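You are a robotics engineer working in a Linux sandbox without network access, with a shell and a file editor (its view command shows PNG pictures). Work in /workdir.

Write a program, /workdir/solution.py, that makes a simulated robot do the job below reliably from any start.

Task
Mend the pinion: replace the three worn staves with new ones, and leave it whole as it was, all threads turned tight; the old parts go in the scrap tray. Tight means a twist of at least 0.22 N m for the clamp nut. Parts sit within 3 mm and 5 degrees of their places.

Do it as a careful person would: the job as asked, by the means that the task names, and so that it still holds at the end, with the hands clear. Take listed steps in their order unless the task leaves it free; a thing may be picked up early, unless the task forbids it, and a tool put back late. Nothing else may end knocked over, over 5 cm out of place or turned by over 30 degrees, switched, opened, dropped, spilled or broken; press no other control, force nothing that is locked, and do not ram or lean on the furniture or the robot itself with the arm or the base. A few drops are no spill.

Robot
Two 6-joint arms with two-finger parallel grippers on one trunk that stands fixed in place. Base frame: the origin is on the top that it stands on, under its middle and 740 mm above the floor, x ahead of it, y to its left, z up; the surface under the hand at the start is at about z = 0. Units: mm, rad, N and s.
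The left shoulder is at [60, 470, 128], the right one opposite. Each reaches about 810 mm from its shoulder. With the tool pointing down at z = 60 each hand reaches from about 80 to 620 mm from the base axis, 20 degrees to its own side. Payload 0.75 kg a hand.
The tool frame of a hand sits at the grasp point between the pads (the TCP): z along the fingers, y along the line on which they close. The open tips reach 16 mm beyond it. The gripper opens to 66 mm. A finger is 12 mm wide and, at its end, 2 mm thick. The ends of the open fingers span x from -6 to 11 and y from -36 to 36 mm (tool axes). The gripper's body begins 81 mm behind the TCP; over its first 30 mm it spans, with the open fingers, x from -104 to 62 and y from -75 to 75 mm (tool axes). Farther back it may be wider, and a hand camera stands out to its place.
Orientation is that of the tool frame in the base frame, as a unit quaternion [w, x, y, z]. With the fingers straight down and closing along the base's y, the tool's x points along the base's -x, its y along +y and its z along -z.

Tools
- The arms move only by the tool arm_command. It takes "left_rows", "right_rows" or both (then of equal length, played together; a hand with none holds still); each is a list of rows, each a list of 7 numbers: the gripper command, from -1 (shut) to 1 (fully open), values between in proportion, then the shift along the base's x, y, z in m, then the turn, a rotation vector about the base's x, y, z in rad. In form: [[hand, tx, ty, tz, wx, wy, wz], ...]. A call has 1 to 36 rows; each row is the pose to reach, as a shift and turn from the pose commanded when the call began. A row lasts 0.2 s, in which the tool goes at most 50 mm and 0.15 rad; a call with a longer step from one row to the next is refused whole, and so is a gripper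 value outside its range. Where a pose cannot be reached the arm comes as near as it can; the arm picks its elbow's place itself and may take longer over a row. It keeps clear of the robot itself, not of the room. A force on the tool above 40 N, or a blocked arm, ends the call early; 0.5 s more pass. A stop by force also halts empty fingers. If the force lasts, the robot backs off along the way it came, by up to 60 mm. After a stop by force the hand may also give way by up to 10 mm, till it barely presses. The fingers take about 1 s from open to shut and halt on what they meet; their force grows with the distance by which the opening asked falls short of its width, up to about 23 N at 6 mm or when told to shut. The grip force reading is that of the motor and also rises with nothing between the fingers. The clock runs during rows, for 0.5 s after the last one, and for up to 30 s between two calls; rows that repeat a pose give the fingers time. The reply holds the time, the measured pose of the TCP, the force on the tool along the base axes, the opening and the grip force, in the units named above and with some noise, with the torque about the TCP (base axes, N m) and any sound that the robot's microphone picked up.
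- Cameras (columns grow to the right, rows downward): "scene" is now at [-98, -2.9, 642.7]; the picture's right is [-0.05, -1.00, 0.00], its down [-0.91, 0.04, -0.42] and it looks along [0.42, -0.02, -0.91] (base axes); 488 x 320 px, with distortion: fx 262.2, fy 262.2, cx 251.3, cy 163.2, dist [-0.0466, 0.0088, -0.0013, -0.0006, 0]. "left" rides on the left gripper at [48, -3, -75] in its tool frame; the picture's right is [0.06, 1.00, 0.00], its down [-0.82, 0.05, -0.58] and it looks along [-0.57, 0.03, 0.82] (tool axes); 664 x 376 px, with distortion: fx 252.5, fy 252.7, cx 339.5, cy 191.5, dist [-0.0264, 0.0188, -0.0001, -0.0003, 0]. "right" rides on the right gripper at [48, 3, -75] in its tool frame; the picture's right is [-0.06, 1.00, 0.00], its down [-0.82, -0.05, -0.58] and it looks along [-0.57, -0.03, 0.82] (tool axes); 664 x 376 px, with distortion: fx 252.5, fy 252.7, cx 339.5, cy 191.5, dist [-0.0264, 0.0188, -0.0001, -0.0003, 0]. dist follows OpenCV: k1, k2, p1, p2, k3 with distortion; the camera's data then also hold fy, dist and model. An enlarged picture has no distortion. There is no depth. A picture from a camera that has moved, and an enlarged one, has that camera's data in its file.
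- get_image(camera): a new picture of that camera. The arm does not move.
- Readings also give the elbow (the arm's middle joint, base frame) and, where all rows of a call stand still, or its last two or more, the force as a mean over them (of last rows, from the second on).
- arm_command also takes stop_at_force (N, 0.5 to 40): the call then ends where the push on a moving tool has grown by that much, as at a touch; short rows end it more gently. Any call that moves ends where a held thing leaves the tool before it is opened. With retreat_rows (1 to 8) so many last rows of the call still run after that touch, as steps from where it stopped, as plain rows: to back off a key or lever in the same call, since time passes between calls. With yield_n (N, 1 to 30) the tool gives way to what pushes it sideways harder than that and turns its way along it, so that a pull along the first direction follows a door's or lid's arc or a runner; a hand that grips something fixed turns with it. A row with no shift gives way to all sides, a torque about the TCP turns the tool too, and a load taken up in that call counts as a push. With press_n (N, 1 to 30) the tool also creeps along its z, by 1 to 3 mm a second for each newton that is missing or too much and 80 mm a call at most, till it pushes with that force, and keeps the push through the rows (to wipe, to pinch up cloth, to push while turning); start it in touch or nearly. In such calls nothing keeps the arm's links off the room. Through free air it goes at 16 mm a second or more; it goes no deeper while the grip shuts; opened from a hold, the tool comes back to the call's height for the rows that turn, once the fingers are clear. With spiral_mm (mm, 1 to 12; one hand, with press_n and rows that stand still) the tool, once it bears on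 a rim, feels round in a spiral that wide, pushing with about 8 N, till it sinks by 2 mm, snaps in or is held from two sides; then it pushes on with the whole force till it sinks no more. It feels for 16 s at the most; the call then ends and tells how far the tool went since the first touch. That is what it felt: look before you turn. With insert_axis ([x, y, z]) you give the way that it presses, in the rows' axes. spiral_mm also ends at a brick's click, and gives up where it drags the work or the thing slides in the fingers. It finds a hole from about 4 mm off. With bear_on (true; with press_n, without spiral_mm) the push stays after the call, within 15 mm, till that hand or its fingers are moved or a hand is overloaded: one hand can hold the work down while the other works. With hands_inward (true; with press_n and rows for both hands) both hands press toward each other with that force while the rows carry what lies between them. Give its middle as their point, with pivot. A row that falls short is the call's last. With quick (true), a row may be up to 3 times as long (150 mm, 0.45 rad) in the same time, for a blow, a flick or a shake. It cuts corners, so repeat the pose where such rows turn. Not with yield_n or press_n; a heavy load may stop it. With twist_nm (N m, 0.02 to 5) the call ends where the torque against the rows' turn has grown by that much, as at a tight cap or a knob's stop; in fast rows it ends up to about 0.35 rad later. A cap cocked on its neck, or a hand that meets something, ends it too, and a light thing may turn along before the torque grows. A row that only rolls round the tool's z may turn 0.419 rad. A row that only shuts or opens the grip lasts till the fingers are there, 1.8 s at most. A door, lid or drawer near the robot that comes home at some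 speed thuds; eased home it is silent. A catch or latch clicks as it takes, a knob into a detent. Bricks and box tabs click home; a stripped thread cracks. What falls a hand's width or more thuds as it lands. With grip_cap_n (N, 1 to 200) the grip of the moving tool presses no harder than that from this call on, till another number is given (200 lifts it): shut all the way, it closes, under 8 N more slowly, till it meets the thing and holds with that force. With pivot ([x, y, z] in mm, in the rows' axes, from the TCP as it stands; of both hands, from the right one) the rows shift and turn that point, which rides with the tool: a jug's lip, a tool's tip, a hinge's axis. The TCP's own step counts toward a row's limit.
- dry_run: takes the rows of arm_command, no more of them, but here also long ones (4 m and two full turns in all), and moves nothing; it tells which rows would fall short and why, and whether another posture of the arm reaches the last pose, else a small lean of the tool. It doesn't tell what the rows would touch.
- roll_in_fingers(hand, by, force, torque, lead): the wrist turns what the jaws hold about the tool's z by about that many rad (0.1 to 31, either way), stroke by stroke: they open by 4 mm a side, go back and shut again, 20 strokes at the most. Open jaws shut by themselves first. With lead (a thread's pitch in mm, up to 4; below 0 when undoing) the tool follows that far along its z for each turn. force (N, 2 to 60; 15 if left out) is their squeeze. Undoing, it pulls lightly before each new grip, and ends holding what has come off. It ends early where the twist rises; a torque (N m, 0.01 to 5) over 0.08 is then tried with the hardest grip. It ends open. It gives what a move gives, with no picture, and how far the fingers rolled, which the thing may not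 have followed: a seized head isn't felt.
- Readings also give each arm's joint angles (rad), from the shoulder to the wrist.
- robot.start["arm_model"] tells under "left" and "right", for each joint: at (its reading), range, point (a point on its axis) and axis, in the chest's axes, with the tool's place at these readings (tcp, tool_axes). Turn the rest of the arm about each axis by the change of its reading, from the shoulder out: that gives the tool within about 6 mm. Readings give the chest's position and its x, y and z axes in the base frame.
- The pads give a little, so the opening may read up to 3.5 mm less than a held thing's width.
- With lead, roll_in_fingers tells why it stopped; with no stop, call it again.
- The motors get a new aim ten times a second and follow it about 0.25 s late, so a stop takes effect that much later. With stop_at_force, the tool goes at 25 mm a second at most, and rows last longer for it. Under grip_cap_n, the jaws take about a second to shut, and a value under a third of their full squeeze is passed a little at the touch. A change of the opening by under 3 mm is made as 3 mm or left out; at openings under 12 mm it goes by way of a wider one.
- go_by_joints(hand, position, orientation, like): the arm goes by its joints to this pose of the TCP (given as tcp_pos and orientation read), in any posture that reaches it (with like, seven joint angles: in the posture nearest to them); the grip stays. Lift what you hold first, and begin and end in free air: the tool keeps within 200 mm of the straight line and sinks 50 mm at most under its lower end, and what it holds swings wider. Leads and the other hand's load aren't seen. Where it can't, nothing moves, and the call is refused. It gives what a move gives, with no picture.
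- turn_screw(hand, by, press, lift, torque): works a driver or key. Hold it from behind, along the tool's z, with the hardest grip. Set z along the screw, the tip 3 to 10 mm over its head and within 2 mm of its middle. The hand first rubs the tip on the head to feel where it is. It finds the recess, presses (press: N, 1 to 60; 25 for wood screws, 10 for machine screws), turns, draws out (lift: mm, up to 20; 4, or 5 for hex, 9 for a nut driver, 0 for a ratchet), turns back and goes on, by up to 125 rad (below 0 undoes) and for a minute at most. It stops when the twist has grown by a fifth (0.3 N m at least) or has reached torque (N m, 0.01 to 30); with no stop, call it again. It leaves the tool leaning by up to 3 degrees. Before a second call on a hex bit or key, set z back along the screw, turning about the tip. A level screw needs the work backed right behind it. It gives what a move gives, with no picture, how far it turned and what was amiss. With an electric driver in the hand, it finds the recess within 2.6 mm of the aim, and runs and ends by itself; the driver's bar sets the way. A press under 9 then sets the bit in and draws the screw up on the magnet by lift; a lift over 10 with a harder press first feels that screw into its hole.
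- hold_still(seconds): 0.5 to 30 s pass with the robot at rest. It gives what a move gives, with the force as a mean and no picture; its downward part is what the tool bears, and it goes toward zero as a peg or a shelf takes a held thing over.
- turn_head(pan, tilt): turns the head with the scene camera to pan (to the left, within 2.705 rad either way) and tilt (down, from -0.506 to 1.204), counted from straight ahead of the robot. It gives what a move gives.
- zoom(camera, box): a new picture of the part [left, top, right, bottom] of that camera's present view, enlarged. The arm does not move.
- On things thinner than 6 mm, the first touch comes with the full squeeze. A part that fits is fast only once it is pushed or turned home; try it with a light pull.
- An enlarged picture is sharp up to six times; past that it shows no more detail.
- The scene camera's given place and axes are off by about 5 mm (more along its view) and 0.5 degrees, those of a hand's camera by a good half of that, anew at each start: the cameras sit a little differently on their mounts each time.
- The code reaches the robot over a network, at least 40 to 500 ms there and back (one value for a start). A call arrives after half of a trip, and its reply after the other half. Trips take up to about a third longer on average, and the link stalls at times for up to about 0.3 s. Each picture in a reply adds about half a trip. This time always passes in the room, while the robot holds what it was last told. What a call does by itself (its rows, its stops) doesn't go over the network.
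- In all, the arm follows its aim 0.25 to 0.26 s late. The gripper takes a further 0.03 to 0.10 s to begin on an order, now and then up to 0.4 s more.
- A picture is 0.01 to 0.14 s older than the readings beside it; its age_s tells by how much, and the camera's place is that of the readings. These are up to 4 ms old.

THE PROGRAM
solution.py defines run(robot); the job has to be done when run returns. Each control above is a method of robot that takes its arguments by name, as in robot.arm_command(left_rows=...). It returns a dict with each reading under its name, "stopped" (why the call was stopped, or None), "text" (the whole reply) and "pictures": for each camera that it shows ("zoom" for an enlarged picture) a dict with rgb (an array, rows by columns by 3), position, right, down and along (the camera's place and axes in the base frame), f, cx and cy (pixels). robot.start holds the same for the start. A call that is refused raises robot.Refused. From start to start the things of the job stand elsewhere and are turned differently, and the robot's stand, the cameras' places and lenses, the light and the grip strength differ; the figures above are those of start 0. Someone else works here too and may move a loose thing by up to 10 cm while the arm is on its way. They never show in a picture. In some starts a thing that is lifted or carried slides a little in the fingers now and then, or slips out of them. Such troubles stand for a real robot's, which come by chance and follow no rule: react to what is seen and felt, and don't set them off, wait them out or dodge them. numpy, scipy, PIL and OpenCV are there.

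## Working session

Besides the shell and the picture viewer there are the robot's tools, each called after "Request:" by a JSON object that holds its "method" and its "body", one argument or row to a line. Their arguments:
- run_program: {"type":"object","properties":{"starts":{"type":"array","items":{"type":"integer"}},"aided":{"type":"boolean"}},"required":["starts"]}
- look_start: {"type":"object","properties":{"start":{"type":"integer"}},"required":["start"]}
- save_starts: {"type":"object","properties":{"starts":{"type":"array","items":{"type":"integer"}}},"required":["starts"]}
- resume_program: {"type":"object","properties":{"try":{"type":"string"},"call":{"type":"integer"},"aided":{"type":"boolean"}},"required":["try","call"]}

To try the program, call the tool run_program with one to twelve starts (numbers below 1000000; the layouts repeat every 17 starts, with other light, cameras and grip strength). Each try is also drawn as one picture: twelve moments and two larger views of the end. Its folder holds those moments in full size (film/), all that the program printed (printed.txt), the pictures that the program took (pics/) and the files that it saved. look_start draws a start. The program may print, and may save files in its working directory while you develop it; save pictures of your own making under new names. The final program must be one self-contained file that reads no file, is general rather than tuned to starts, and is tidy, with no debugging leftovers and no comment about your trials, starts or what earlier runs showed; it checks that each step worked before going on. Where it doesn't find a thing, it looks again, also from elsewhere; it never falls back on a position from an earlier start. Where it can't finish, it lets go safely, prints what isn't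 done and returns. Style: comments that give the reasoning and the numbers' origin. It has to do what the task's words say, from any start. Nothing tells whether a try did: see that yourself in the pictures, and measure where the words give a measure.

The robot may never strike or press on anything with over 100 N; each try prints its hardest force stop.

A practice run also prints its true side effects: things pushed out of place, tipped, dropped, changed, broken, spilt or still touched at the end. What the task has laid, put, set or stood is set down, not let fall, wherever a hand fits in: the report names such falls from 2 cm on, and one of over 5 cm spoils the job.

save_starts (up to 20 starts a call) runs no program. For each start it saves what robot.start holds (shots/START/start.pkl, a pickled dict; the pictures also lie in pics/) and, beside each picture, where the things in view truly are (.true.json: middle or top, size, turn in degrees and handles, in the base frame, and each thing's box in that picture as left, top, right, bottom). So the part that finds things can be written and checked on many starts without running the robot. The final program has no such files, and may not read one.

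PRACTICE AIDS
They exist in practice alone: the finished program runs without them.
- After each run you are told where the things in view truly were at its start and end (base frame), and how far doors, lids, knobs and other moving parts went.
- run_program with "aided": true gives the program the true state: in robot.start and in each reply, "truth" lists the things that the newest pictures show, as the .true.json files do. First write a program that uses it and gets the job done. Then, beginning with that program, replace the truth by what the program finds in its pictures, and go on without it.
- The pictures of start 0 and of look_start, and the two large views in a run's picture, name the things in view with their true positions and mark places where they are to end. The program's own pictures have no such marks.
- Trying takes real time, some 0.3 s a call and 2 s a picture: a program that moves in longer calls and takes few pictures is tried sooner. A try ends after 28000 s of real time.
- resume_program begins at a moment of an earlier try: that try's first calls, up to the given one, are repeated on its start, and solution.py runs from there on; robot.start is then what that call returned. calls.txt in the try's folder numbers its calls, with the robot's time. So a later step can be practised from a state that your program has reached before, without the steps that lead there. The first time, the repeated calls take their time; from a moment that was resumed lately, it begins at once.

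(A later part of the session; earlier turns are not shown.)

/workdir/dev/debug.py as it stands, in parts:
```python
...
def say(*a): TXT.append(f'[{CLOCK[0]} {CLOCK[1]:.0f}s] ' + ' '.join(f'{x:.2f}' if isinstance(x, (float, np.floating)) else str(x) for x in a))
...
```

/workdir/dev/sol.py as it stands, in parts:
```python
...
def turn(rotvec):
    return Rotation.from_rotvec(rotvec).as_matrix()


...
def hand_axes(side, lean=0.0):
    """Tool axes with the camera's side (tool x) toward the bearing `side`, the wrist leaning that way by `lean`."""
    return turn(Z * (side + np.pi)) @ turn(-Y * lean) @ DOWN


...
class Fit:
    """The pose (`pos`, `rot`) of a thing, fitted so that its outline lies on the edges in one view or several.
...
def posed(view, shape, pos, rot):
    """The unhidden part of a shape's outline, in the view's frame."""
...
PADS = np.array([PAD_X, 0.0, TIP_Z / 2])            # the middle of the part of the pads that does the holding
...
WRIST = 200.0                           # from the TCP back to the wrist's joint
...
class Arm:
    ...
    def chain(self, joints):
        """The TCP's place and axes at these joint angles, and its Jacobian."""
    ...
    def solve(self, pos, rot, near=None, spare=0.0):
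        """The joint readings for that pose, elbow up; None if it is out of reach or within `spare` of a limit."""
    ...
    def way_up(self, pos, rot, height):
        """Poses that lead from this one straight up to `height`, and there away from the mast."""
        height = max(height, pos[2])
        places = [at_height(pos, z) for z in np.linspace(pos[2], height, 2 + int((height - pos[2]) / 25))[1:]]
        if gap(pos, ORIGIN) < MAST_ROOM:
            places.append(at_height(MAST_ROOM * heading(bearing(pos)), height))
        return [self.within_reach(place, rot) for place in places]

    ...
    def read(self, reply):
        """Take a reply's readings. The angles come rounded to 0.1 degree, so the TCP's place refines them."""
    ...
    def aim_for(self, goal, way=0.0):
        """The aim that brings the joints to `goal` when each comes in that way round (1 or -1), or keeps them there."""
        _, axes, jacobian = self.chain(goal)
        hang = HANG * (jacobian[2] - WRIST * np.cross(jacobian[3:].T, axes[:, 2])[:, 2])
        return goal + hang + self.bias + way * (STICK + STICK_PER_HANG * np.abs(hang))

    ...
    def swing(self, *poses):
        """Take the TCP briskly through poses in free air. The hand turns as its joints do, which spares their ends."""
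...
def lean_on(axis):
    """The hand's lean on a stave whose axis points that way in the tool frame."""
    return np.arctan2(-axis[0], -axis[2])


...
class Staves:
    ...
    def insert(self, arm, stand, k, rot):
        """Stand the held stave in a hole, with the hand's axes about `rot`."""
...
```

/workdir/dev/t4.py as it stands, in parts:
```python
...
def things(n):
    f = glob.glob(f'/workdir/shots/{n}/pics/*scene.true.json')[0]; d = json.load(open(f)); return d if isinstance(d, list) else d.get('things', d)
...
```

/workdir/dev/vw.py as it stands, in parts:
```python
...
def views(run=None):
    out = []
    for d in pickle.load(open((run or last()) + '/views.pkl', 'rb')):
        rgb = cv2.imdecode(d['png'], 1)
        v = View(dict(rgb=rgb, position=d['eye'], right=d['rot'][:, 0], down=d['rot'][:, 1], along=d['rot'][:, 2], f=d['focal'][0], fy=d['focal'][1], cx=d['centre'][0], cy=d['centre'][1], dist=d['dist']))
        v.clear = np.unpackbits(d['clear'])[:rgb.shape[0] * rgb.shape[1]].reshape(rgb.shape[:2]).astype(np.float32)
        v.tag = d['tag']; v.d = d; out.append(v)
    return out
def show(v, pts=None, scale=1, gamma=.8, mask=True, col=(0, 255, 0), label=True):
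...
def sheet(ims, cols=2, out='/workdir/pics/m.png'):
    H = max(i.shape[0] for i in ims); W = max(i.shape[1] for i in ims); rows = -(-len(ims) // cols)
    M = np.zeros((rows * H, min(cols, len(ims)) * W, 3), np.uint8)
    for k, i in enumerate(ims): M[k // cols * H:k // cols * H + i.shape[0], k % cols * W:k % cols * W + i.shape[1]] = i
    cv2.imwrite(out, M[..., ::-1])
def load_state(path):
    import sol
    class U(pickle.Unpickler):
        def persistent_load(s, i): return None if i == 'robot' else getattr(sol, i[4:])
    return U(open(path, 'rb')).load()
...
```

```bash
cd /workdir && grep -l 'out of reach' runs/*/say.txt | head -30; echo; grep -h 'TEXT' runs/03*/say.txt runs/02*/say.txt | sed -E 's/^\[[0-9]+ [0-9]+s\] //; s/[0-9]+(\.[0-9]+)?/N/g' | sort | uniq -c | sort -rn | head -30 | cut -c1-260; grep -n '' runs/032_start28/say.txt | sed -n '1,400p' | grep -B14 -A10 'STOPPED' | cut -c1-220
```

```text
runs/030_start2/say.txt
runs/032_start27/say.txt

    401 TEXT arm_command ['stops so far: N, the hardest at N N']
     16 TEXT arm_command ['heard: thud']
      9 TEXT arm_command ['stopped in row N (left hand): the held thing left the tool; the commanded pose is now the measured one']
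      6 TEXT arm_command ['right hand out of reach, approached as far as the arm can: row N (row N: joint N at its end (N is at the shoulder); short by N mm and N rad)']
      4 TEXT arm_command ['right hand out of reach, approached as far as the arm can: row N (row N: the arm is stretched; short by N mm and N rad)']
      3 TEXT hold_still ['stops so far: N, the hardest at N N']
      2 TEXT arm_command ['stops so far: N, the hardest at N N', 'stopped in row N (right hand): the force on the tool passed its limit at N N (the readings are from after the stop); the commanded pose is now the measured one']
      1 TEXT go_by_joints ['stops so far: N, the hardest at N N']
      1 TEXT arm_command ['stops so far: N, the hardest at N N', 'stopped in row N (left hand): the force on the tool passed its limit at N N (the readings are from after the stop); the commanded pose is now the measured one']
      1 TEXT arm_command ['stopped in row N (right hand): the held thing left the tool; the commanded pose is now the measured one']
      1 TEXT arm_command ['right hand out of reach, approached as far as the arm can: row N (row N: joint N at its end (N is at the shoulder); short by N mm and N rad)', 'stops so far: N, the hardest at N N']
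      1 TEXT arm_command ["left hand out of reach, approached as far as the arm can: row N (row N: the arm would meet the robot's body; short by N mm and N rad)"]
102:[98 251s]   r.fingers 66.00 (1) comes_along pos [247.3  -1.3 181.3] lag [-1.1  0.6 -0.4] w 65.90 tz -0.01 
103:[99 257s]   r.travel (1) look_down pos [254.6   1.3 226.3] lag [ 0.3 -1.1 -0.1] w 65.90 tz -0.05 
104:[100 257s] FIT see_nut<find_nut [247.81  -1.79 173.43] moved [-0.11  0.17  1.67] [ 0.38 -0.3  51.73] share 0.74 n 246
105:[101 262s]   r.travel (1) come_down pos [248.2  -3.1 214.1] lag [-0.1 -0.8  1.7] w 65.90 tz -0.03 
106:[102 264s]   r.place (1) come_down pos [247.9  -2.7 210. ] lag [0. 0. 0.] w 65.90 tz -0.02 
107:[103 266s]   r.lower (1) come_down pos [249.4  -1.6 183.2] lag [1.  0.7 0.8] w 65.90 tz 0.08 
108:[104 269s]   r.fingers 0 (1) seize pos [248.5  -2.7 183.4] lag [ 0.1 -0.5  0.9] w 53.20 tz 0.03 
109:[106 278s]   r.twist 3.16 (2) comes_along pos [246.7  -1.5 184.4] lag [-0.5 -0.1  2. ] w 53.20 tz -0.03 
110:[107 280s]   r.lift 7.45 (1) comes_along pos [246.6  -1.9 191.9] lag [-0.6 -0.5  2. ] w 53.20 tz -0.01 
111:[108 281s]   r.lift 25 (1) nut_off pos [246.7  -1.5 216.9] lag [-0.6 -0.2  2. ] w 53.20 tz -0.04 
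112:[108 281s] GRIP set_down<nut_off right [ 173.01 -299.62   21.94] side -163.51 lean -0.11 room 35.87
113:[109 289s]   r.travel (1) set_down pos [ 173.6 -299.    52.4] lag [0.6 0.6 0.5] w 53.20 tz -0.04 
114:[110 291s]   r.place (1) set_down pos [ 173.1 -299.    52.8] lag [0. 0. 0.] w 53.20 tz 0.02 
115:[111 293s]   r.lower (1) set_down pos [ 173.4 -298.4   36.5] lag [ 0.4  1.2 -0.4] w 53.20 tz -0.03 
116:[122 311s] STOPPED arm_command stopped in row 5 (right hand): the force on the tool passed its limit at 40 N (the readings are from after the stop); the commanded pose is now the measured one
117:[122 311s] TEXT arm_command ['stops so far: 1, the hardest at 40 N', 'stopped in row 5 (right hand): the force on the tool passed its limit at 40 N (the readings are from after the stop); the commanded pose is now th
118:[122 311s] !! Mishap the right arm was stopped: stopped in row 5 (right hand): the force on the tool passed its limit at 40 N (the readings are from after the stop); the commanded pose is now the measured one play<fo
119:[123 313s] TEXT hold_still ['stops so far: 1, the hardest at 40 N']
120:[124 315s] TEXT arm_command ['stops so far: 1, the hardest at 40 N']
121:[124 315s]   r.glide (1) come_clear pos [ 173.6 -298.4   45. ] lag [2.  2.6 2.6] w 51.10 tz -0.02 
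122:[125 318s] TEXT arm_command ['stops so far: 1, the hardest at 40 N']
123:[126 319s] TEXT go_by_joints ['stops so far: 1, the hardest at 40 N']
124:[127 322s] TEXT arm_command ['stops so far: 1, the hardest at 40 N']
125:[127 322s]   r.travel (3) use pos [ 289.3 -400.7  319.9] lag [-0.7 -0.7 -0.1] w 51.10 tz 0.07 
126:[128 322s] LEAFLET [ 493.51 -283.31    8.32] 0.88
```

```bash
cd /workdir && grep -n '' runs/032_start33/say.txt | awk -F'[][ ]' '$2>=255' | cut -c1-220 | head -90; head -12 runs/032_start27/calls.txt | cut -c1-300; sed -n '185,187p' runs/032_start27/calls.txt | cut -c1-1500
```

```text
270:[255 683s]   l.place (6) insert pos [251.6 -58.8 132.8] lag [-0.6 -0.1  0.3] w 18.20 tz 0.03 
271:[256 685s]   l.glide (1) insert pos [253.4 -58.1 121.2] lag [0.4 0.4 3.2] w 18.20 tz 0.01 
272:[257 687s]   l.glide (1) insert pos [254.9 -59.6 114.9] lag [ 1.8 -1.1  3.9] w 18.20 tz -0.02 
273:[258 689s]   l.ease (1) insert pos [254.  -59.3 116.7] lag [ 1.  -0.8  2.8] w 18.20 tz 0.01 
274:[259 689s] FIT see_held<_g [ 3.29 -0.03  8.03] moved [-2.04 -0.05 -5.69] [-0.44  1.55  0.11] share 0.96 n 71
275:[259 689s] HELD [28.4   0.68 83.34] [  0.47 -18.99   0.  ]
276:[260 691s]   l.fingers 26.00 (1) insert pos [254.2 -59.6 115.2] lag [ 0.7 -0.2 -0.3] w 26.30 tz -0.05 
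277:[261 694s]   l.lift 35 (1) insert pos [253.  -58.1 149.7] lag [-0.4  1.2 -0.7] w 26.30 tz 0.05 
278:[262 694s] FIT insert<renew [252.78 -58.68  26.83] moved [-0.12 -0.29 -0.11] [0.12 0.16 0.  ] share 0.92 n 97
279:[262 694s] == renew 8 real 486
280:[262 694s] CHECKPOINT renew8
281:[262 694s] GRIP best_grip<grip_in_cage left [333.79 -88.59 112.68] side -44.99 lean -25.78 room 0.13
282:[263 700s]   l.travel (1) look_down pos [183.4 230.1 231.6] lag [0.  0.3 1. ] w 26.30 tz -0.01 
283:[264 700s] FIT see_rack<renew [198.11 233.53  -0.19] moved [-0.18  1.08  0.02] [0.06 0.05 0.04] share 0.95 n 289
284:[264 700s] GRIP best_grip<grip_in_rack left [214.78 171.83  90.21] side 156.80 lean -25.78 room 49.72
285:[265 704s]   l.travel (1) take pos [215.1 171.8 126.5] lag [0.3 0.  1.3] w 26.30 tz 0.02 
286:[266 704s] FIT take<draw [208.33 173.78   8.72] moved [-0.35 -0.66  3.2 ] [-0.3   0.13  0.  ] share 0.81 n 60
287:[268 709s]   l.place (2) take pos [214.6 170.8 125.7] lag [ 0.  -0.3  0.1] w 26.30 tz -0.03 
288:[269 712s]   l.lower (1) take pos [214.4 171.2  93.2] lag [-0.2 -0.4 -0.2] w 26.30 tz 0.02 
289:[270 714s]   l.fingers 0 (1) seize pos [214.4 171.2  93.4] lag [-0.2 -0.4  0. ] w 18.50 tz -0.03 
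290:[271 717s]   l.lift 25.00 (1) draw pos [214.2 172.4 118.4] lag [-0.4  0.8 -0. ] w 18.50 tz 0.01 
291:[271 717s] GRIP best_grip<grip_in_cage left [333.79 -88.59 112.69] side -44.99 lean -25.75 room 0.13
292:[273 730s]   l.travel (2) insert pos [331.9 -88.3 145.2] lag [-2.3  0.1 -2.5] w 18.50 tz 0.06 
293:[274 730s] FIT see_held<_g [-17.58   0.31  17.31] moved [-18.51   0.34   3.88] [-1.39 -0.33 -0.66] share 0.58 n 62
294:[274 730s] FIT see_held<_g [-8.66 -0.56 24.69] moved [-9.6  -0.53 11.27] [ 0.52 -6.64  2.16] share 0.77 n 73
295:[274 730s] HELD [-51.01  -2.64  91.35] [-1.89 32.36  0.  ]
296:[274 730s] !! Mishap the stave has swivelled in the fingers, which calls for another approach insert<renew
297:[276 735s]   l.glide (1) come_clear pos [331.8 -89.1 176.5] lag [-2.4 -0.7 -1.2] w 18.50 tz -0.02 
298:[276 735s] GRIP best_grip<grip_in_cage left [333.79 -88.59 112.68] side -44.99 lean -25.78 room 0.13
299:[276 735s] GRIP best_grip<grip_in_cage left None
300:[278 747s]   l.travel (2) look_down pos [182.4 230.2 231.8] lag [-0.8 -0.6  1.2] w 18.20 tz 0.00 
301:[279 747s] FIT see_held<_g [2.45 1.3  8.27] moved [-1.04  1.28 -5.73] [ 1.15  0.05 -1.6 ] share 0.71 n 67
302:[279 747s] HELD [-52.07  -1.48  91.6 ] [-2.01 32.37  0.  ]
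303:[279 747s] FIT see_rack<renew [198.09 233.53   0.09] moved [-0.02 -0.    0.28] [-0.05 -0.13  0.02] share 0.99 n 238
304:[279 747s] GRIP best_grip<grip_in_rack left [194.56 290.8   90.17] side 165.81 lean -32.37 room 49.31
305:[280 752s]   l.travel (1) insert pos [192.3 289.6 147.2] lag [0.4 0.3 0.7] w 18.20 tz -0.05 
306:[281 752s] FIT see_held<_g [-7.14  0.09 31.65] moved [-7.43  0.28 18.58] [-0.53  1.41 -0.23] share 0.61 n 62
307:[281 752s] FIT see_held<_g [-9.33 -0.1  31.4 ] moved [-9.62  0.09 18.34] [-1.26  8.36 -0.71] share 0.79 n 81
308:[281 752s] HELD [-52.16   0.96 122.2 ] [-0.47 24.02  0.  ]
309:[281 752s] !! Mishap the stave has swivelled in the fingers, which calls for another approach insert<renew
310:[283 757s]   l.glide (1) come_clear pos [192.4 289.1 176.4] lag [ 0.4 -0.3 -0.1] w 18.20 tz 0.06 
311:[283 757s] GRIP best_grip<grip_in_cage left [333.79 -88.59 112.68] side -44.99 lean -25.78 room 0.13
312:[283 757s] GRIP best_grip<grip_in_cage left [333.75 -88.55 112.62] side -44.99 lean -26.32 room 0.10
313:[283 757s] !! Mishap the left arm cannot reach [338. -90. 196.] swing<travel
314:[285 762s]   l.glide (1) come_clear pos [191.7 289.7 206.4] lag [-0.3  0.4 -0.1] w 18.20 tz 0.06 
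315:[285 762s] GRIP best_grip<grip_in_cage left [333.79 -88.59 112.68] side -44.99 lean -25.78 room 0.13
316:[285 762s] GRIP best_grip<grip_in_cage left [333.75 -88.55 112.62] side -44.99 lean -26.32 room 0.10
317:[285 762s] !! Mishap the left arm cannot reach [338. -90. 196.] swing<travel
318:[287 767s]   l.glide (1) come_clear pos [191.7 290.1 236.6] lag [-0.3  0.7  0. ] w 18.20 tz -0.01 
319:[287 767s] GRIP best_grip<grip_in_cage left [333.79 -88.59 112.68] side -44.99 lean -25.78 room 0.13
320:[287 767s] GRIP best_grip<grip_in_cage left [333.75 -88.55 112.62] side -44.99 lean -26.32 room 0.10
321:[287 767s] !! Mishap the left arm cannot reach [338. -90. 196.] swing<travel
322:[289 771s]   l.glide (1) come_clear pos [191.4 289.9 267. ] lag [-0.6  0.5  0.5] w 18.20 tz -0.04 
323:[289 771s] GRIP best_grip<grip_in_cage left [333.79 -88.59 112.68] side -44.99 lean -25.78 room 0.13
324:[289 771s] GRIP best_grip<grip_in_cage left [333.75 -88.55 112.62] side -44.99 lean -26.32 room 0.10
325:[289 771s] !! Mishap the left arm cannot reach [338. -90. 196.] swing<travel
326:[291 776s]   l.glide (1) come_clear pos [191.5 289.9 296.9] lag [-0.4  0.5  0.4] w 18.20 tz 0.02 
327:[291 776s] GRIP best_grip<grip_in_cage left [333.79 -88.59 112.68] side -44.99 lean -25.78 room 0.13
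328:[291 776s] GRIP best_grip<grip_in_cage left [333.75 -88.55 112.62] side -44.99 lean -26.32 room 0.10
329:[291 776s] !! Mishap the left arm cannot reach [338. -90. 196.] swing<travel
330:[293 781s]   l.glide (1) come_clear pos [192.  289.4 326.7] lag [0.  0.1 0.2] w 18.20 tz -0.03 
331:[293 781s] GRIP best_grip<grip_in_cage left [333.79 -88.59 112.68] side -44.99 lean -25.78 room 0.13
332:[293 781s] GRIP best_grip<grip_in_cage left [333.75 -88.55 112.62] side -44.99 lean -26.32 room 0.10
333:[293 781s] !! Mishap the left arm cannot reach [338. -90. 196.] swing<travel
334:[295 786s]   l.glide (1) come_clear pos [190.5 289.2 356.3] lag [-1.5 -0.2 -0.2] w 18.20 tz -0.02 
335:[295 786s] GRIP best_grip<grip_in_cage left [333.79 -88.59 112.68] side -44.99 lean -25.78 room 0.13
336:[295 786s] GRIP best_grip<grip_in_cage left [333.75 -88.55 112.62] side -44.99 lean -26.32 room 0.10
337:[295 786s] !! Mishap the left arm cannot reach [338. -90. 196.] swing<travel
338:[297 791s]   l.glide (1) come_clear pos [192.1 289.5 386.2] lag [ 0.1  0.1 -0.3] w 18.20 tz -0.01 
339:[297 791s] GRIP best_grip<grip_in_cage left [333.79 -88.59 112.68] side -44.99 lean -25.78 room 0.13
340:[297 791s] GRIP best_grip<grip_in_cage left [333.75 -88.55 112.62] side -44.99 lean -26.32 room 0.10
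341:[297 791s] !! Mishap the left arm cannot reach [338. -90. 196.] swing<travel
342:[299 795s]   l.glide (1) come_clear pos [190.7 290.5 416.4] lag [-1.2  1.1 -0.1] w 18.20 tz 0.04 
343:[300 799s]   l.travel (1) use pos [289.5 400.1 319.9] lag [-0.5  0.1 -0.1] w 18.20 tz 0.00 
344:[301 799s] LEAFLET [ 549.06 -260.01   10.66] 0.87
345:[301 799s] SPOTS 449 [array([400., 144.,   0.])]
346:[301 799s] GRIP set_down<give_up left [389.69 153.62 132.84] side 169.18 lean -24.02 room 83.18
347:[302 805s]   l.travel (1) set_down pos [389.5 153.5 162. ] lag [-0.2 -0.2 -0.8] w 18.20 tz -0.05 
348:[303 808s] STOPPED arm_command stopped in row 6 (left hand): the held thing left the tool; the commanded pose is now the measured one
349:[303 808s] TEXT arm_command ['stopped in row 6 (left hand): the held thing left the tool; the commanded pose is now the measured one']
350:[303 808s] !! Mishap the left arm was stopped: stopped in row 6 (left hand): the held thing left the tool; the commanded pose is now the measured one play<follow
351:[304 810s] !! Mishap the left arm was stopped: it lost its hold play<follow
1 1.5 s go_by_joints
2 3.0 s arm_command
3 3.2 s zoom
4 5.9 s go_by_joints
5 7.4 s arm_command
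6 7.6 s zoom
7 9.2 s turn_head
8 9.4 s get_image
9 10.0 s zoom
10 10.4 s get_image
11 11.5 s get_image
12 18.0 s arm_command
185 489.8 s arm_command
186 490.0 s get_image
187 492.3 s arm_command
```

```bash
cd /workdir && python3 dev/vw.py runs/032_start33 2 1.2 266 274 279 281 259; cat runs/032_start33/printed.txt | tail -5
```

```text
[('see_held', 259), ('take', 266), ('see_held', 274), ('see_held', 279), ('see_rack', 279), ('see_held', 281)]
Not finished: the new staves are not all in, nor what comes after it (the left arm cannot reach [338. -90. 196.]).
The left hand could not be cleared (the left arm was stopped: stopped in row 6 (left hand): the held thing left the tool; the commanded pose is now the measured one).
The right hand could not be cleared (the left arm was stopped: it lost its hold).
```

View /workdir/pics/m.png

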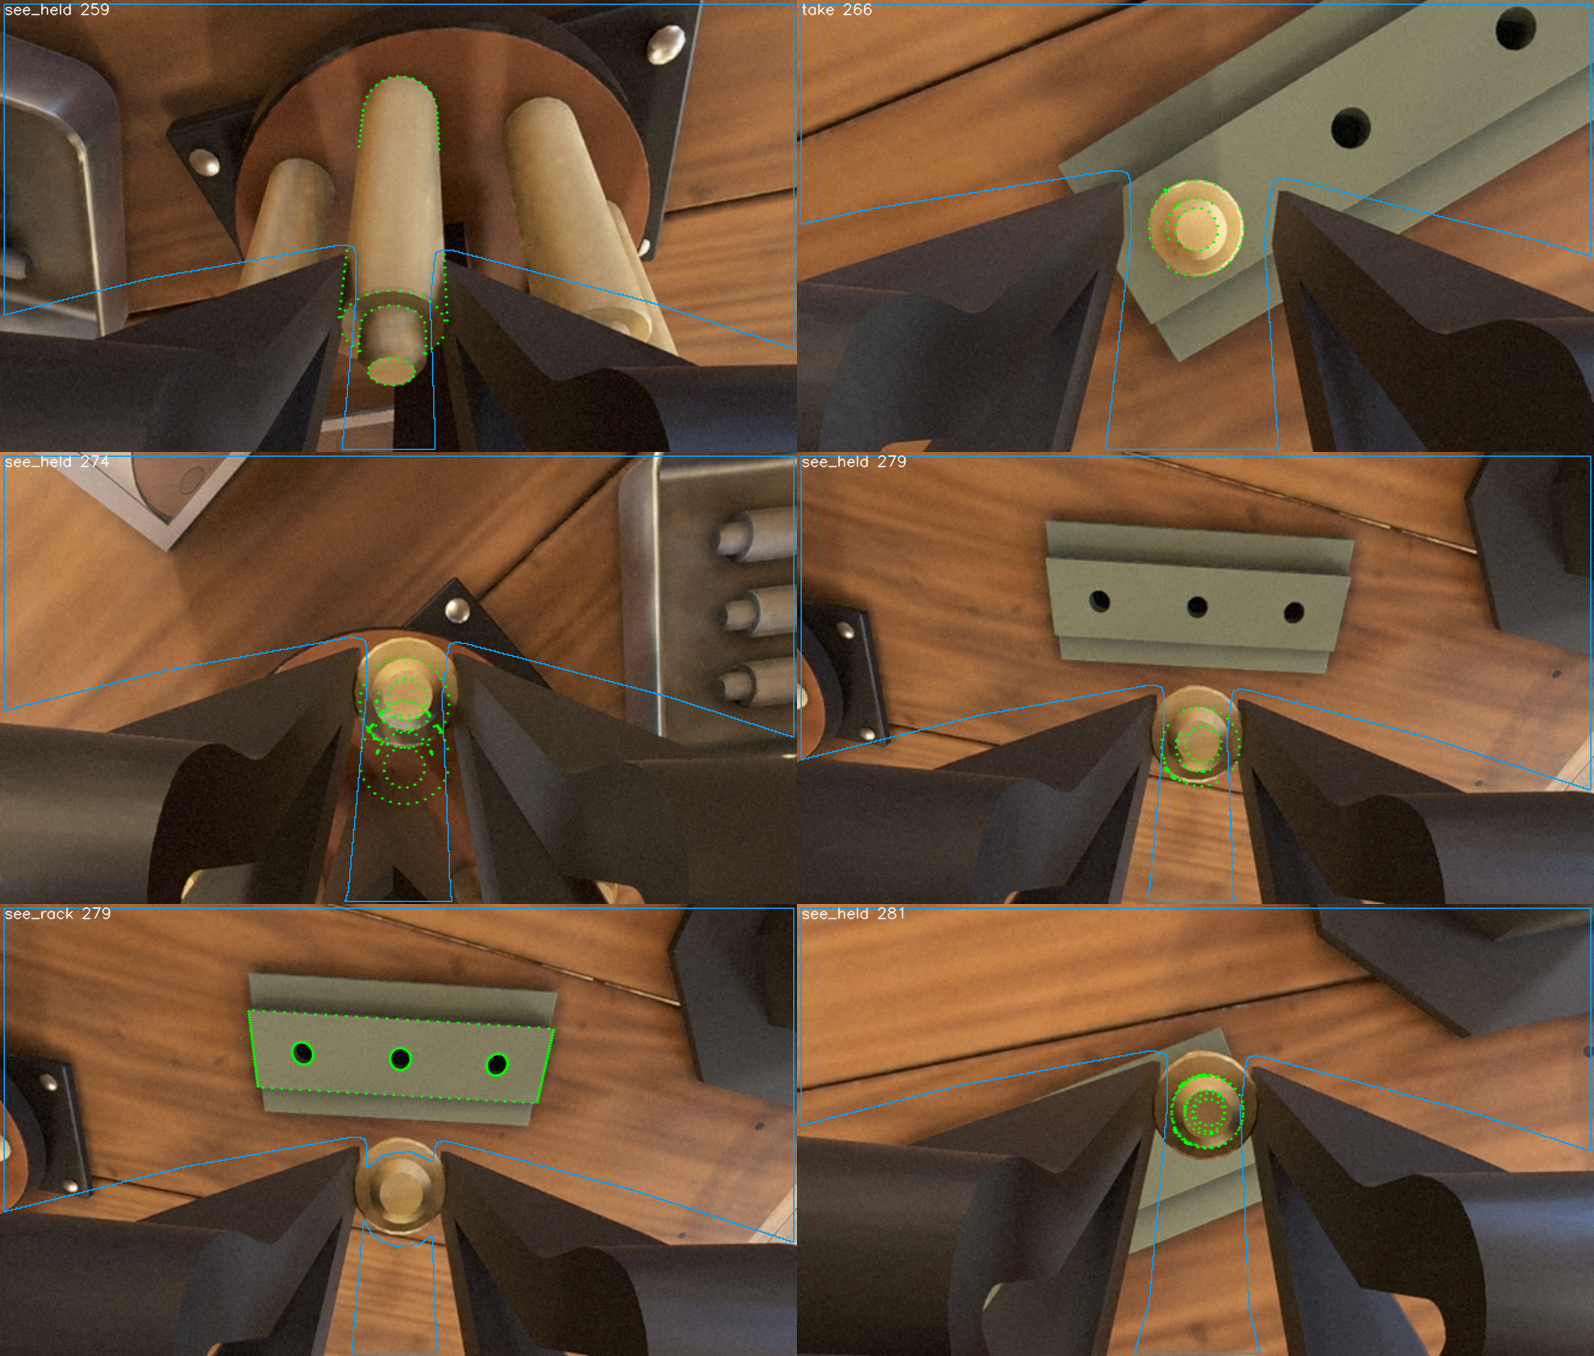

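```bash
cd /workdir && cat > /tmp/a1.py <<'E'
import sys; sys.path.insert(0,'/workdir/dev')
from vw import *
V=[v for v in views('runs/032_start33') if v.tag=='see_held' and v.d['call'] in (274,279,281)]
ims=[]
for v in V:
    pos0,rot0=v.d['prior']; print(v.d['call'],'prior',pos0,np.degrees(lean_on(rot0[:,2])), 'eye',v.eye)
lean=np.radians(-25.78)
rot=turn(Y*(np.pi+lean)); print(np.degrees(lean_on(rot[:,2])), rot[:,2])
if abs(lean_on(rot[:,2])-lean)>.01: rot=turn(Y*(np.pi-lean)); print(np.degrees(lean_on(rot[:,2])), rot[:,2])
for v in V:
    res=[]
    for s in range(-4,24,4):
        for dx in range(-14,15,2):
            tip=PADS-(79+s)*rot[:,2]+dx*rot[:,0]
            f=Fit([v],stave_shape,tip,rot,[2,1,3,.02,.012,.02],2)
            res.append((f.count,f.share,s,dx,f))
    res.sort(key=lambda r:-r[0]*r[1])
    for c,sh,s,dx,f in res[:5]:
        print(v.d['call'],c,round(sh,2),s,dx,f.pos, f.rot.T@(PADS-f.pos), np.degrees(lean_on(f.rot[:,2])))
    f=res[0][-1]
    ims.append(show(v,posed(v,stave_shape,f.pos,f.rot),2.5)[200:800,500:1200])
sheet(ims,3)
E
python3 /tmp/a1.py; grep -E 'HELD' runs/03[01]_start*/say.txt | awk '{print $0}' | grep -E '\[ *-?[0-9.]+ +2[0-9]\.' | head -20
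```

```text
274 prior [ 0.94 -0.03 13.43] -25.74995849197016 eye [ 48.02  -2.29 -79.19]
279 prior [ 3.49  0.03 14.  ] -32.36602286334989 eye [ 48.02  -2.29 -79.19]
281 prior [ 0.29 -0.19 13.07] -32.381648456851806 eye [ 48.02  -2.29 -79.19]
-25.78 [ 0.43  0.   -0.9 ]
274 44 0.75 -4 0 [-31.15   0.12  79.85] [-0.18  0.05 79.77] -25.618434580173705
274 57 0.55 12 14 [-50.46   0.64  83.66] [-14.23  -0.34  91.84] -26.69017588032503
274 53 0.57 -4 12 [-41.1   -0.13  71.02] [-12.22   0.3   76.24] -26.185704677138585
274 55 0.53 20 12 [-49.22  -0.77  90.02] [-11.8   -0.15  96.79] -25.778366405173827
274 55 0.51 20 14 [-53.3    0.41  89.78] [-14.13  -0.34  98.56] -26.61941342886784
279 59 0.63 8 8 [-40.07   1.1   81.64] [-7.61 -0.21 85.23] -25.510694515408503
279 48 0.65 20 4 [-43.77   0.43  98.17] [ -3.37  -0.75 101.76] -25.76834213740716
279 49 0.5 20 8 [-45.46   1.69  94.15] [-7.76  0.12 98.8 ] -25.11615276690918
279 41 0.57 8 4 [-38.47   0.95  86.64] [-3.8  -1.02 89.06] -25.636287940418157
279 47 0.49 16 8 [-44.45   0.89  90.13] [-7.36 -0.34 94.82] -25.836013295928613
281 59 0.57 12 -12 [-25.12   0.02  95.83] [12.59  0.12 91.51] -25.882996846935967
281 53 0.52 0 -12 [-20.47   0.36  86.38] [12.53  0.04 81.  ] -25.802797916762014
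281 53 0.51 8 -12 [-24.39  -1.46  94.33] [12.47  0.3  89.87] -25.803493069234243
281 51 0.48 20 -12 [-29.17  -1.66 103.82] [ 12.58  -0.48 100.46] -25.967641308831563
281 49 0.49 16 8 [-45.38   2.97  93.08] [-8.06  0.12 97.83] -25.163990650599736
runs/030_start13/say.txt:[167 457s] HELD [-24.08  -3.76  79.  ] [-2.04 20.49  0.  ]
runs/030_start14/say.txt:[159 463s] HELD [-23.39   0.99  84.61] [ 0.66 20.15  0.  ]
runs/030_start16/say.txt:[287 726s] HELD [-27.53   0.68  81.13] [ 0.3  23.14  0.  ]
runs/030_start8/say.txt:[175 499s] HELD [-29.62  -0.49  92.38] [-0.56 21.44  0.  ]
runs/030_start9/say.txt:[289 722s] HELD [-26.25   0.42  68.92] [ 0.08 24.84  0.  ]
runs/030_start9/say.txt:[293 730s] HELD [-28.84   1.5   75.44] [ 1.03 24.32  0.  ]
```

View /workdir/pics/m.png

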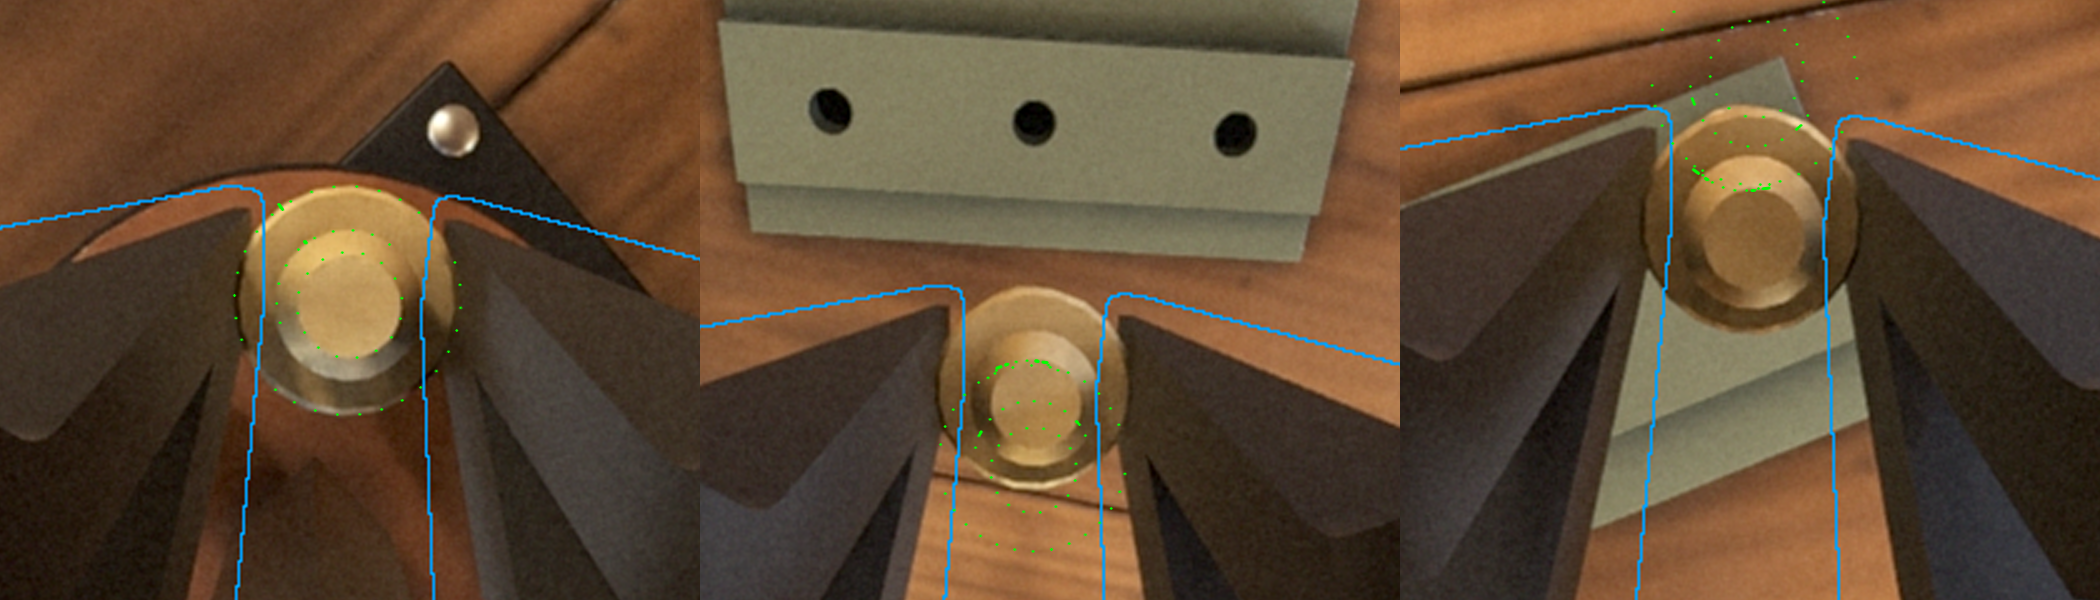

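```bash
cd /workdir && cat > /tmp/a2.py <<'E'
import sys; sys.path.insert(0,'/workdir/dev')
from vw import *
import re,glob
for f in sorted(glob.glob('runs/03[012]_*/say.txt')):
    L=open(f).read().split('\n'); step=''
    for i,l in enumerate(L):
        if '==' in l: step=l.split('==')[1].split()[0]
        if 'FIT see_held' in l and 'HELD' in L[i+1]:
            n=[float(x) for x in re.findall(r'-?\d+\.\d*',l.split('see_held<_g')[1])]
            h=[float(x) for x in re.findall(r'-?\d+\.\d*',L[i+1].split('HELD')[1])]
            d=np.array(n[:3])-PADS
            if np.linalg.norm(d)>3.0 or np.abs(n[6:9]).max()>3:
                print(f[5:-8],l.split(']')[0],step,'shift',d,'rot',n[6:9],'share',n[9],'lean',-h[4])
E
python3 /tmp/a2.py; grep -c HELD runs/03[012]_*/say.txt | awk -F: '{s+=$2} END{print s}'; grep -n '' runs/032_start28/say.txt | sed -n '116,175p' | grep -v TEXT | cut -c1-200
```

```text
030_start13 [167 457s scrap shift [ 0.77 -1.08 -4.37] rot [2.36, -9.37, -1.33] share 0.75 lean -20.49
030_start13 [210 576s scrap shift [ 0.39 -1.32 14.92] rot [-0.57, -0.04, 0.04] share 0.89 lean 2.69
030_start13 [260 700s renew shift [-3.32  0.1   5.15] rot [0.03, 2.58, -0.0] share 0.91 lean 2.94
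030_start14 [185 529s scrap shift [ 4.36  0.2  19.12] rot [0.19, -0.68, -0.03] share 0.91 lean 8.03
030_start14 [231 656s renew shift [ 2.09  0.97 10.08] rot [-0.13, -1.28, 0.02] share 0.95 lean -0.83
030_start16 [173 448s scrap shift [0.   0.21 7.88] rot [-0.83, 0.17, 0.01] share 0.86 lean 0.28
030_start16 [217 558s scrap shift [ 0.13  0.51 10.73] rot [0.24, 0.04, -0.01] share 0.88 lean 2.94
030_start16 [268 679s renew shift [2.18 0.06 9.66] rot [0.67, 0.24, -0.21] share 0.93 lean 17.37
030_start8 [175 499s scrap shift [-3.53  0.63  8.46] rot [0.97, -6.86, -0.43] share 0.75 lean -21.44
030_start8 [199 564s scrap shift [0.71 0.97 5.9 ] rot [0.31, 0.18, 0.01] share 0.84 lean -0.16
030_start8 [344 961s renew shift [1.34 0.17 9.61] rot [-1.41, 0.16, 0.01] share 0.88 lean 0.17
030_start9 [173 448s scrap shift [-0.67  0.2   9.69] rot [-0.21, 1.11, -0.03] share 0.9 lean -7.39
030_start9 [210 543s scrap shift [-0.34 -0.54  3.7 ] rot [-0.32, 0.13, -0.0] share 0.88 lean 2.9
030_start9 [238 607s renew shift [ 0.85  0.52 17.83] rot [-0.03, 0.04, -0.0] share 0.91 lean 0.06
030_start9 [289 722s renew shift [  3.21   0.4  -11.32] rot [-0.27, -13.53, 0.78] share 0.83 lean -24.84
030_start9 [293 730s renew shift [-3.15 -0.01  6.27] rot [-0.84, 0.52, -0.39] share 0.71 lean -24.32
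032_start27 [217 554s scrap shift [ 4.53 -0.57 -1.2 ] rot [-1.33, -2.04, 0.19] share 0.83 lean -0.01
032_start27 [223 566s scrap shift [-13.57   0.21  13.9 ] rot [1.09, -22.73, 0.21] share 0.54 lean 0.69
032_start31 [171 433s scrap shift [ 1.71 -0.01 -4.18] rot [-0.1, -0.18, -0.03] share 0.66 lean -19.71
032_start31 [234 588s renew shift [0.77 0.41 5.22] rot [0.18, 0.3, -0.02] share 0.95 lean 3.03
032_start31 [310 757s disc_on shift [1.45 0.12 5.92] rot [0.19, -0.48, -2.41] share 0.69 lean -0.41
032_start33 [274 730s renew shift [-12.16  -0.56  16.69] rot [0.52, -6.64, 2.16] share 0.77 lean -32.36
032_start33 [281 752s renew shift [-12.83  -0.1   23.4 ] rot [-1.26, 8.36, -0.71] share 0.79 lean -24.02
032_start34 [251 684s renew shift [ 0.04  0.01 -0.66] rot [0.16, 3.43, 0.14] share 0.97 lean 6.5
169
116:[122 311s] STOPPED arm_command stopped in row 5 (right hand): the force on the tool passed its limit at 40 N (the readings are from after the stop); the commanded pose is now the measured one
118:[122 311s] !! Mishap the right arm was stopped: stopped in row 5 (right hand): the force on the tool passed its limit at 40 N (the readings are from after the stop); the commanded pose is now the 
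121:[124 315s]   r.glide (1) come_clear pos [ 173.6 -298.4   45. ] lag [2.  2.6 2.6] w 51.10 tz -0.02 
125:[127 322s]   r.travel (3) use pos [ 289.3 -400.7  319.9] lag [-0.7 -0.7 -0.1] w 51.10 tz 0.07 
126:[128 322s] LEAFLET [ 493.51 -283.31    8.32] 0.88
127:[128 322s] SPOTS 123 [array([ 100., -168.,    0.])]
128:[129 322s] LEAFLET [ 493.45 -283.29    8.3 ] 0.89
129:[129 322s] SPOTS 9 [array([ 172., -300.,    0.])]
130:[129 322s] GRIP set_down<nut_off right [ 173.01 -299.62   21.94] side -163.51 lean -0.11 room 35.87
132:[130 328s]   r.travel (1) set_down pos [ 172.7 -298.7   52.6] lag [-0.3  0.9  0.6] w 51.10 tz -0.08 
134:[131 330s]   r.place (1) set_down pos [ 173.4 -299.5   51.4] lag [0. 0. 0.] w 51.10 tz 0.05 
136:[132 332s]   r.lower (1) set_down pos [ 172.2 -299.4   37.5] lag [-0.9  0.2  0.5] w 51.10 tz -0.04 
149:[144 351s]   r.touch 35 (12) set_down pos [ 174.2 -298.8   15.3] lag [1.2 0.8 1.2] w 51.10 tz 0.02 True
151:[145 352s]   r.fingers 66.00 (1) set_down pos [ 174.5 -298.6   15.4] lag [1.2 0.3 0.8] w 65.90 tz 0.05 
153:[146 354s]   r.lift 40 (1) set_down pos [ 173.3 -299.8   54. ] lag [-0.  -0.8 -0.5] w 65.90 tz 0.02 
154:[146 354s] == disc_off real 250
155:[146 354s] CHECKPOINT disc_off
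157:[147 359s]   r.travel (1) use pos [ 290.2 -401.4  319.5] lag [ 0.2 -1.4 -0.5] w 65.90 tz 0.03 
158:[148 359s] LEAFLET [ 493.49 -283.26    8.36] 0.89
159:[148 359s] SPOTS 83 [array([ 100., -168.,    0.])]
161:[149 365s]   r.travel (1) look_down pos [236.6  -8.2 243.1] lag [-1.9  0.1 -0.5] w 65.90 tz -0.08 
162:[150 365s] FIT see_disc<find_disc [248.12  -2.17 113.7 ] moved [ 0.03 -0.3  -0.3 ] [-0.07  0.13 -0.18] share 0.90 n 301
163:[150 365s] GRIP pick_up<take_disc right [251.23  -0.38 149.69] side -150.18 lean -0.15 room 102.59
165:[151 368s]   r.travel (1) come_down pos [253.6   0.5 178.9] lag [ 2.4  0.9 -0.8] w 65.90 tz 0.04 
168:[153 372s]   r.place (2) come_down pos [251.5   0.2 177.3] lag [ 0.1  0.2 -0.2] w 65.90 tz -0.02 
170:[154 375s]   r.lower (1) come_down pos [251.2  -0.2 150.3] lag [0.  0.2 0.6] w 65.90 tz 0.02 
172:[155 377s]   r.fingers 0 (1) seize pos [251.3   0.  150.5] lag [0.  0.4 0.8] w 41.00 tz 0.00 
174:[156 380s]   r.lift 20 (1) pick_up pos [250.9  -0.7 168.4] lag [-0.3 -0.4 -1.3] w 41.00 tz 0.02 
```

```bash
cd /workdir && cat > /tmp/a3.py <<'E'
import sys; sys.path.insert(0,'/workdir/dev')
from vw import *
bench,clamp,staves=load_state('runs/032_start27/state_scrap_173.pkl')
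a=bench.arms[1]
print(a.limits.T, a.zeros, a.bias)
rot=hand_axes(np.radians(89.88),np.radians(-11.46)); pos=np.array([201,89.2,138.3])
a.goal=a.solve(pos,rot); a.aim=a.aim_for(a.goal); a.astray=False
def play(aims,**k):
    for q in aims:
        p,r,_=a.chain(q); print(q,p, np.linalg.norm(p-WRIST*r[:,2]-a.shoulder))
a.play=play
bench.things['tray']=bench.things['tray']
for p,r in a.way_up(pos,rot,275): print(p,np.degrees(lean_on(r[2])),a.solve(p,r))
a.swing(*a.way_up(pos,rot,275))
E
python3 /tmp/a3.py; grep -B3 -A3 'out of reach' runs/030_start2/say.txt | cut -c1-250
```

```text
[[-3.05 -1.82  0.03 -3.05 -1.83 -3.05]
 [ 3.05  1.22  3.11  3.05  2.2   3.05]] [ 0.01  0.    0.   -0.03 -0.04  0.05] [0. 0. 0. 0. 0. 0.]
[201.    89.2  161.08] -11.46 [1.29 0.68 0.77 0.08 1.53 2.83]
[201.    89.2  183.87] -11.46 [1.29 0.71 0.64 0.08 1.63 2.83]
[201.    89.2  206.65] -11.46 [1.29 0.76 0.46 0.08 1.76 2.84]
[201.    89.2  229.43] -14.23926669042498 [1.29 0.74 0.43 0.08 1.76 2.84]
[201.    89.2  252.22] -17.019350247401157 [1.29 0.74 0.36 0.08 1.78 2.84]
[201.   89.2 275. ] -22.58519504219069 [1.29 0.61 0.54 0.08 1.63 2.83]
[1.29 0.67 0.75 0.08 1.53 2.83] [200.06  80.15 174.75] 582.865237857494
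[1.29 0.7  0.63 0.08 1.63 2.83] [199.84  79.24 197.32] 591.8592506365947
[1.29 0.76 0.44 0.08 1.76 2.84] [199.66  78.13 219.68] 601.3747552040787
[1.29 0.71 0.41 0.08 1.76 2.84] [197.96  74.56 257.29] 602.4802289759418
[1.29 0.7  0.35 0.08 1.78 2.84] [200.55  72.71 279.18] 604.2065313124572
[1.29 0.57 0.54 0.08 1.63 2.83] [200.22  72.25 296.6 ] 596.8710375840146
[1.29 0.57 0.54 0.08 1.63 2.83] [200.22  72.25 296.6 ] 596.8710375840146
[1.29 0.57 0.54 0.08 1.63 2.83] [200.22  72.25 296.6 ] 596.8710375840146
[1.29 0.59 0.54 0.08 1.63 2.83] [198.31  75.12 291.6 ] 597.2241008115753
[218 578s] FALLEN none at [101.26  42.05  60.26]
[219 584s]   l.travel (1) use pos [288.3 401.2 319.5] lag [-1.7  1.2 -0.5] w 65.90 tz 0.05 
[221 590s]   l.travel (1) look_down pos [-24.6 183.1 196. ] lag [-0.2  0.4  1.2] w 65.90 tz -0.07 
[223 596s] TEXT arm_command ["left hand out of reach, approached as far as the arm can: row 24 (row 24: the arm would meet the robot's body; short by 18.0 mm and 0.0 rad)"]
[223 596s]   l.travel (1) look_down pos [-68.3  96.5 215. ] lag [-10.9  13.9  20.2] w 65.90 tz 0.05 
[226 606s]   l.travel (2) look_down pos [ 72.5 190.3 212.4] lag [-8.4 12.5 17.6] w 65.90 tz -0.05 
[227 606s] FALLEN none at [ 25. 111.   0.]
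```

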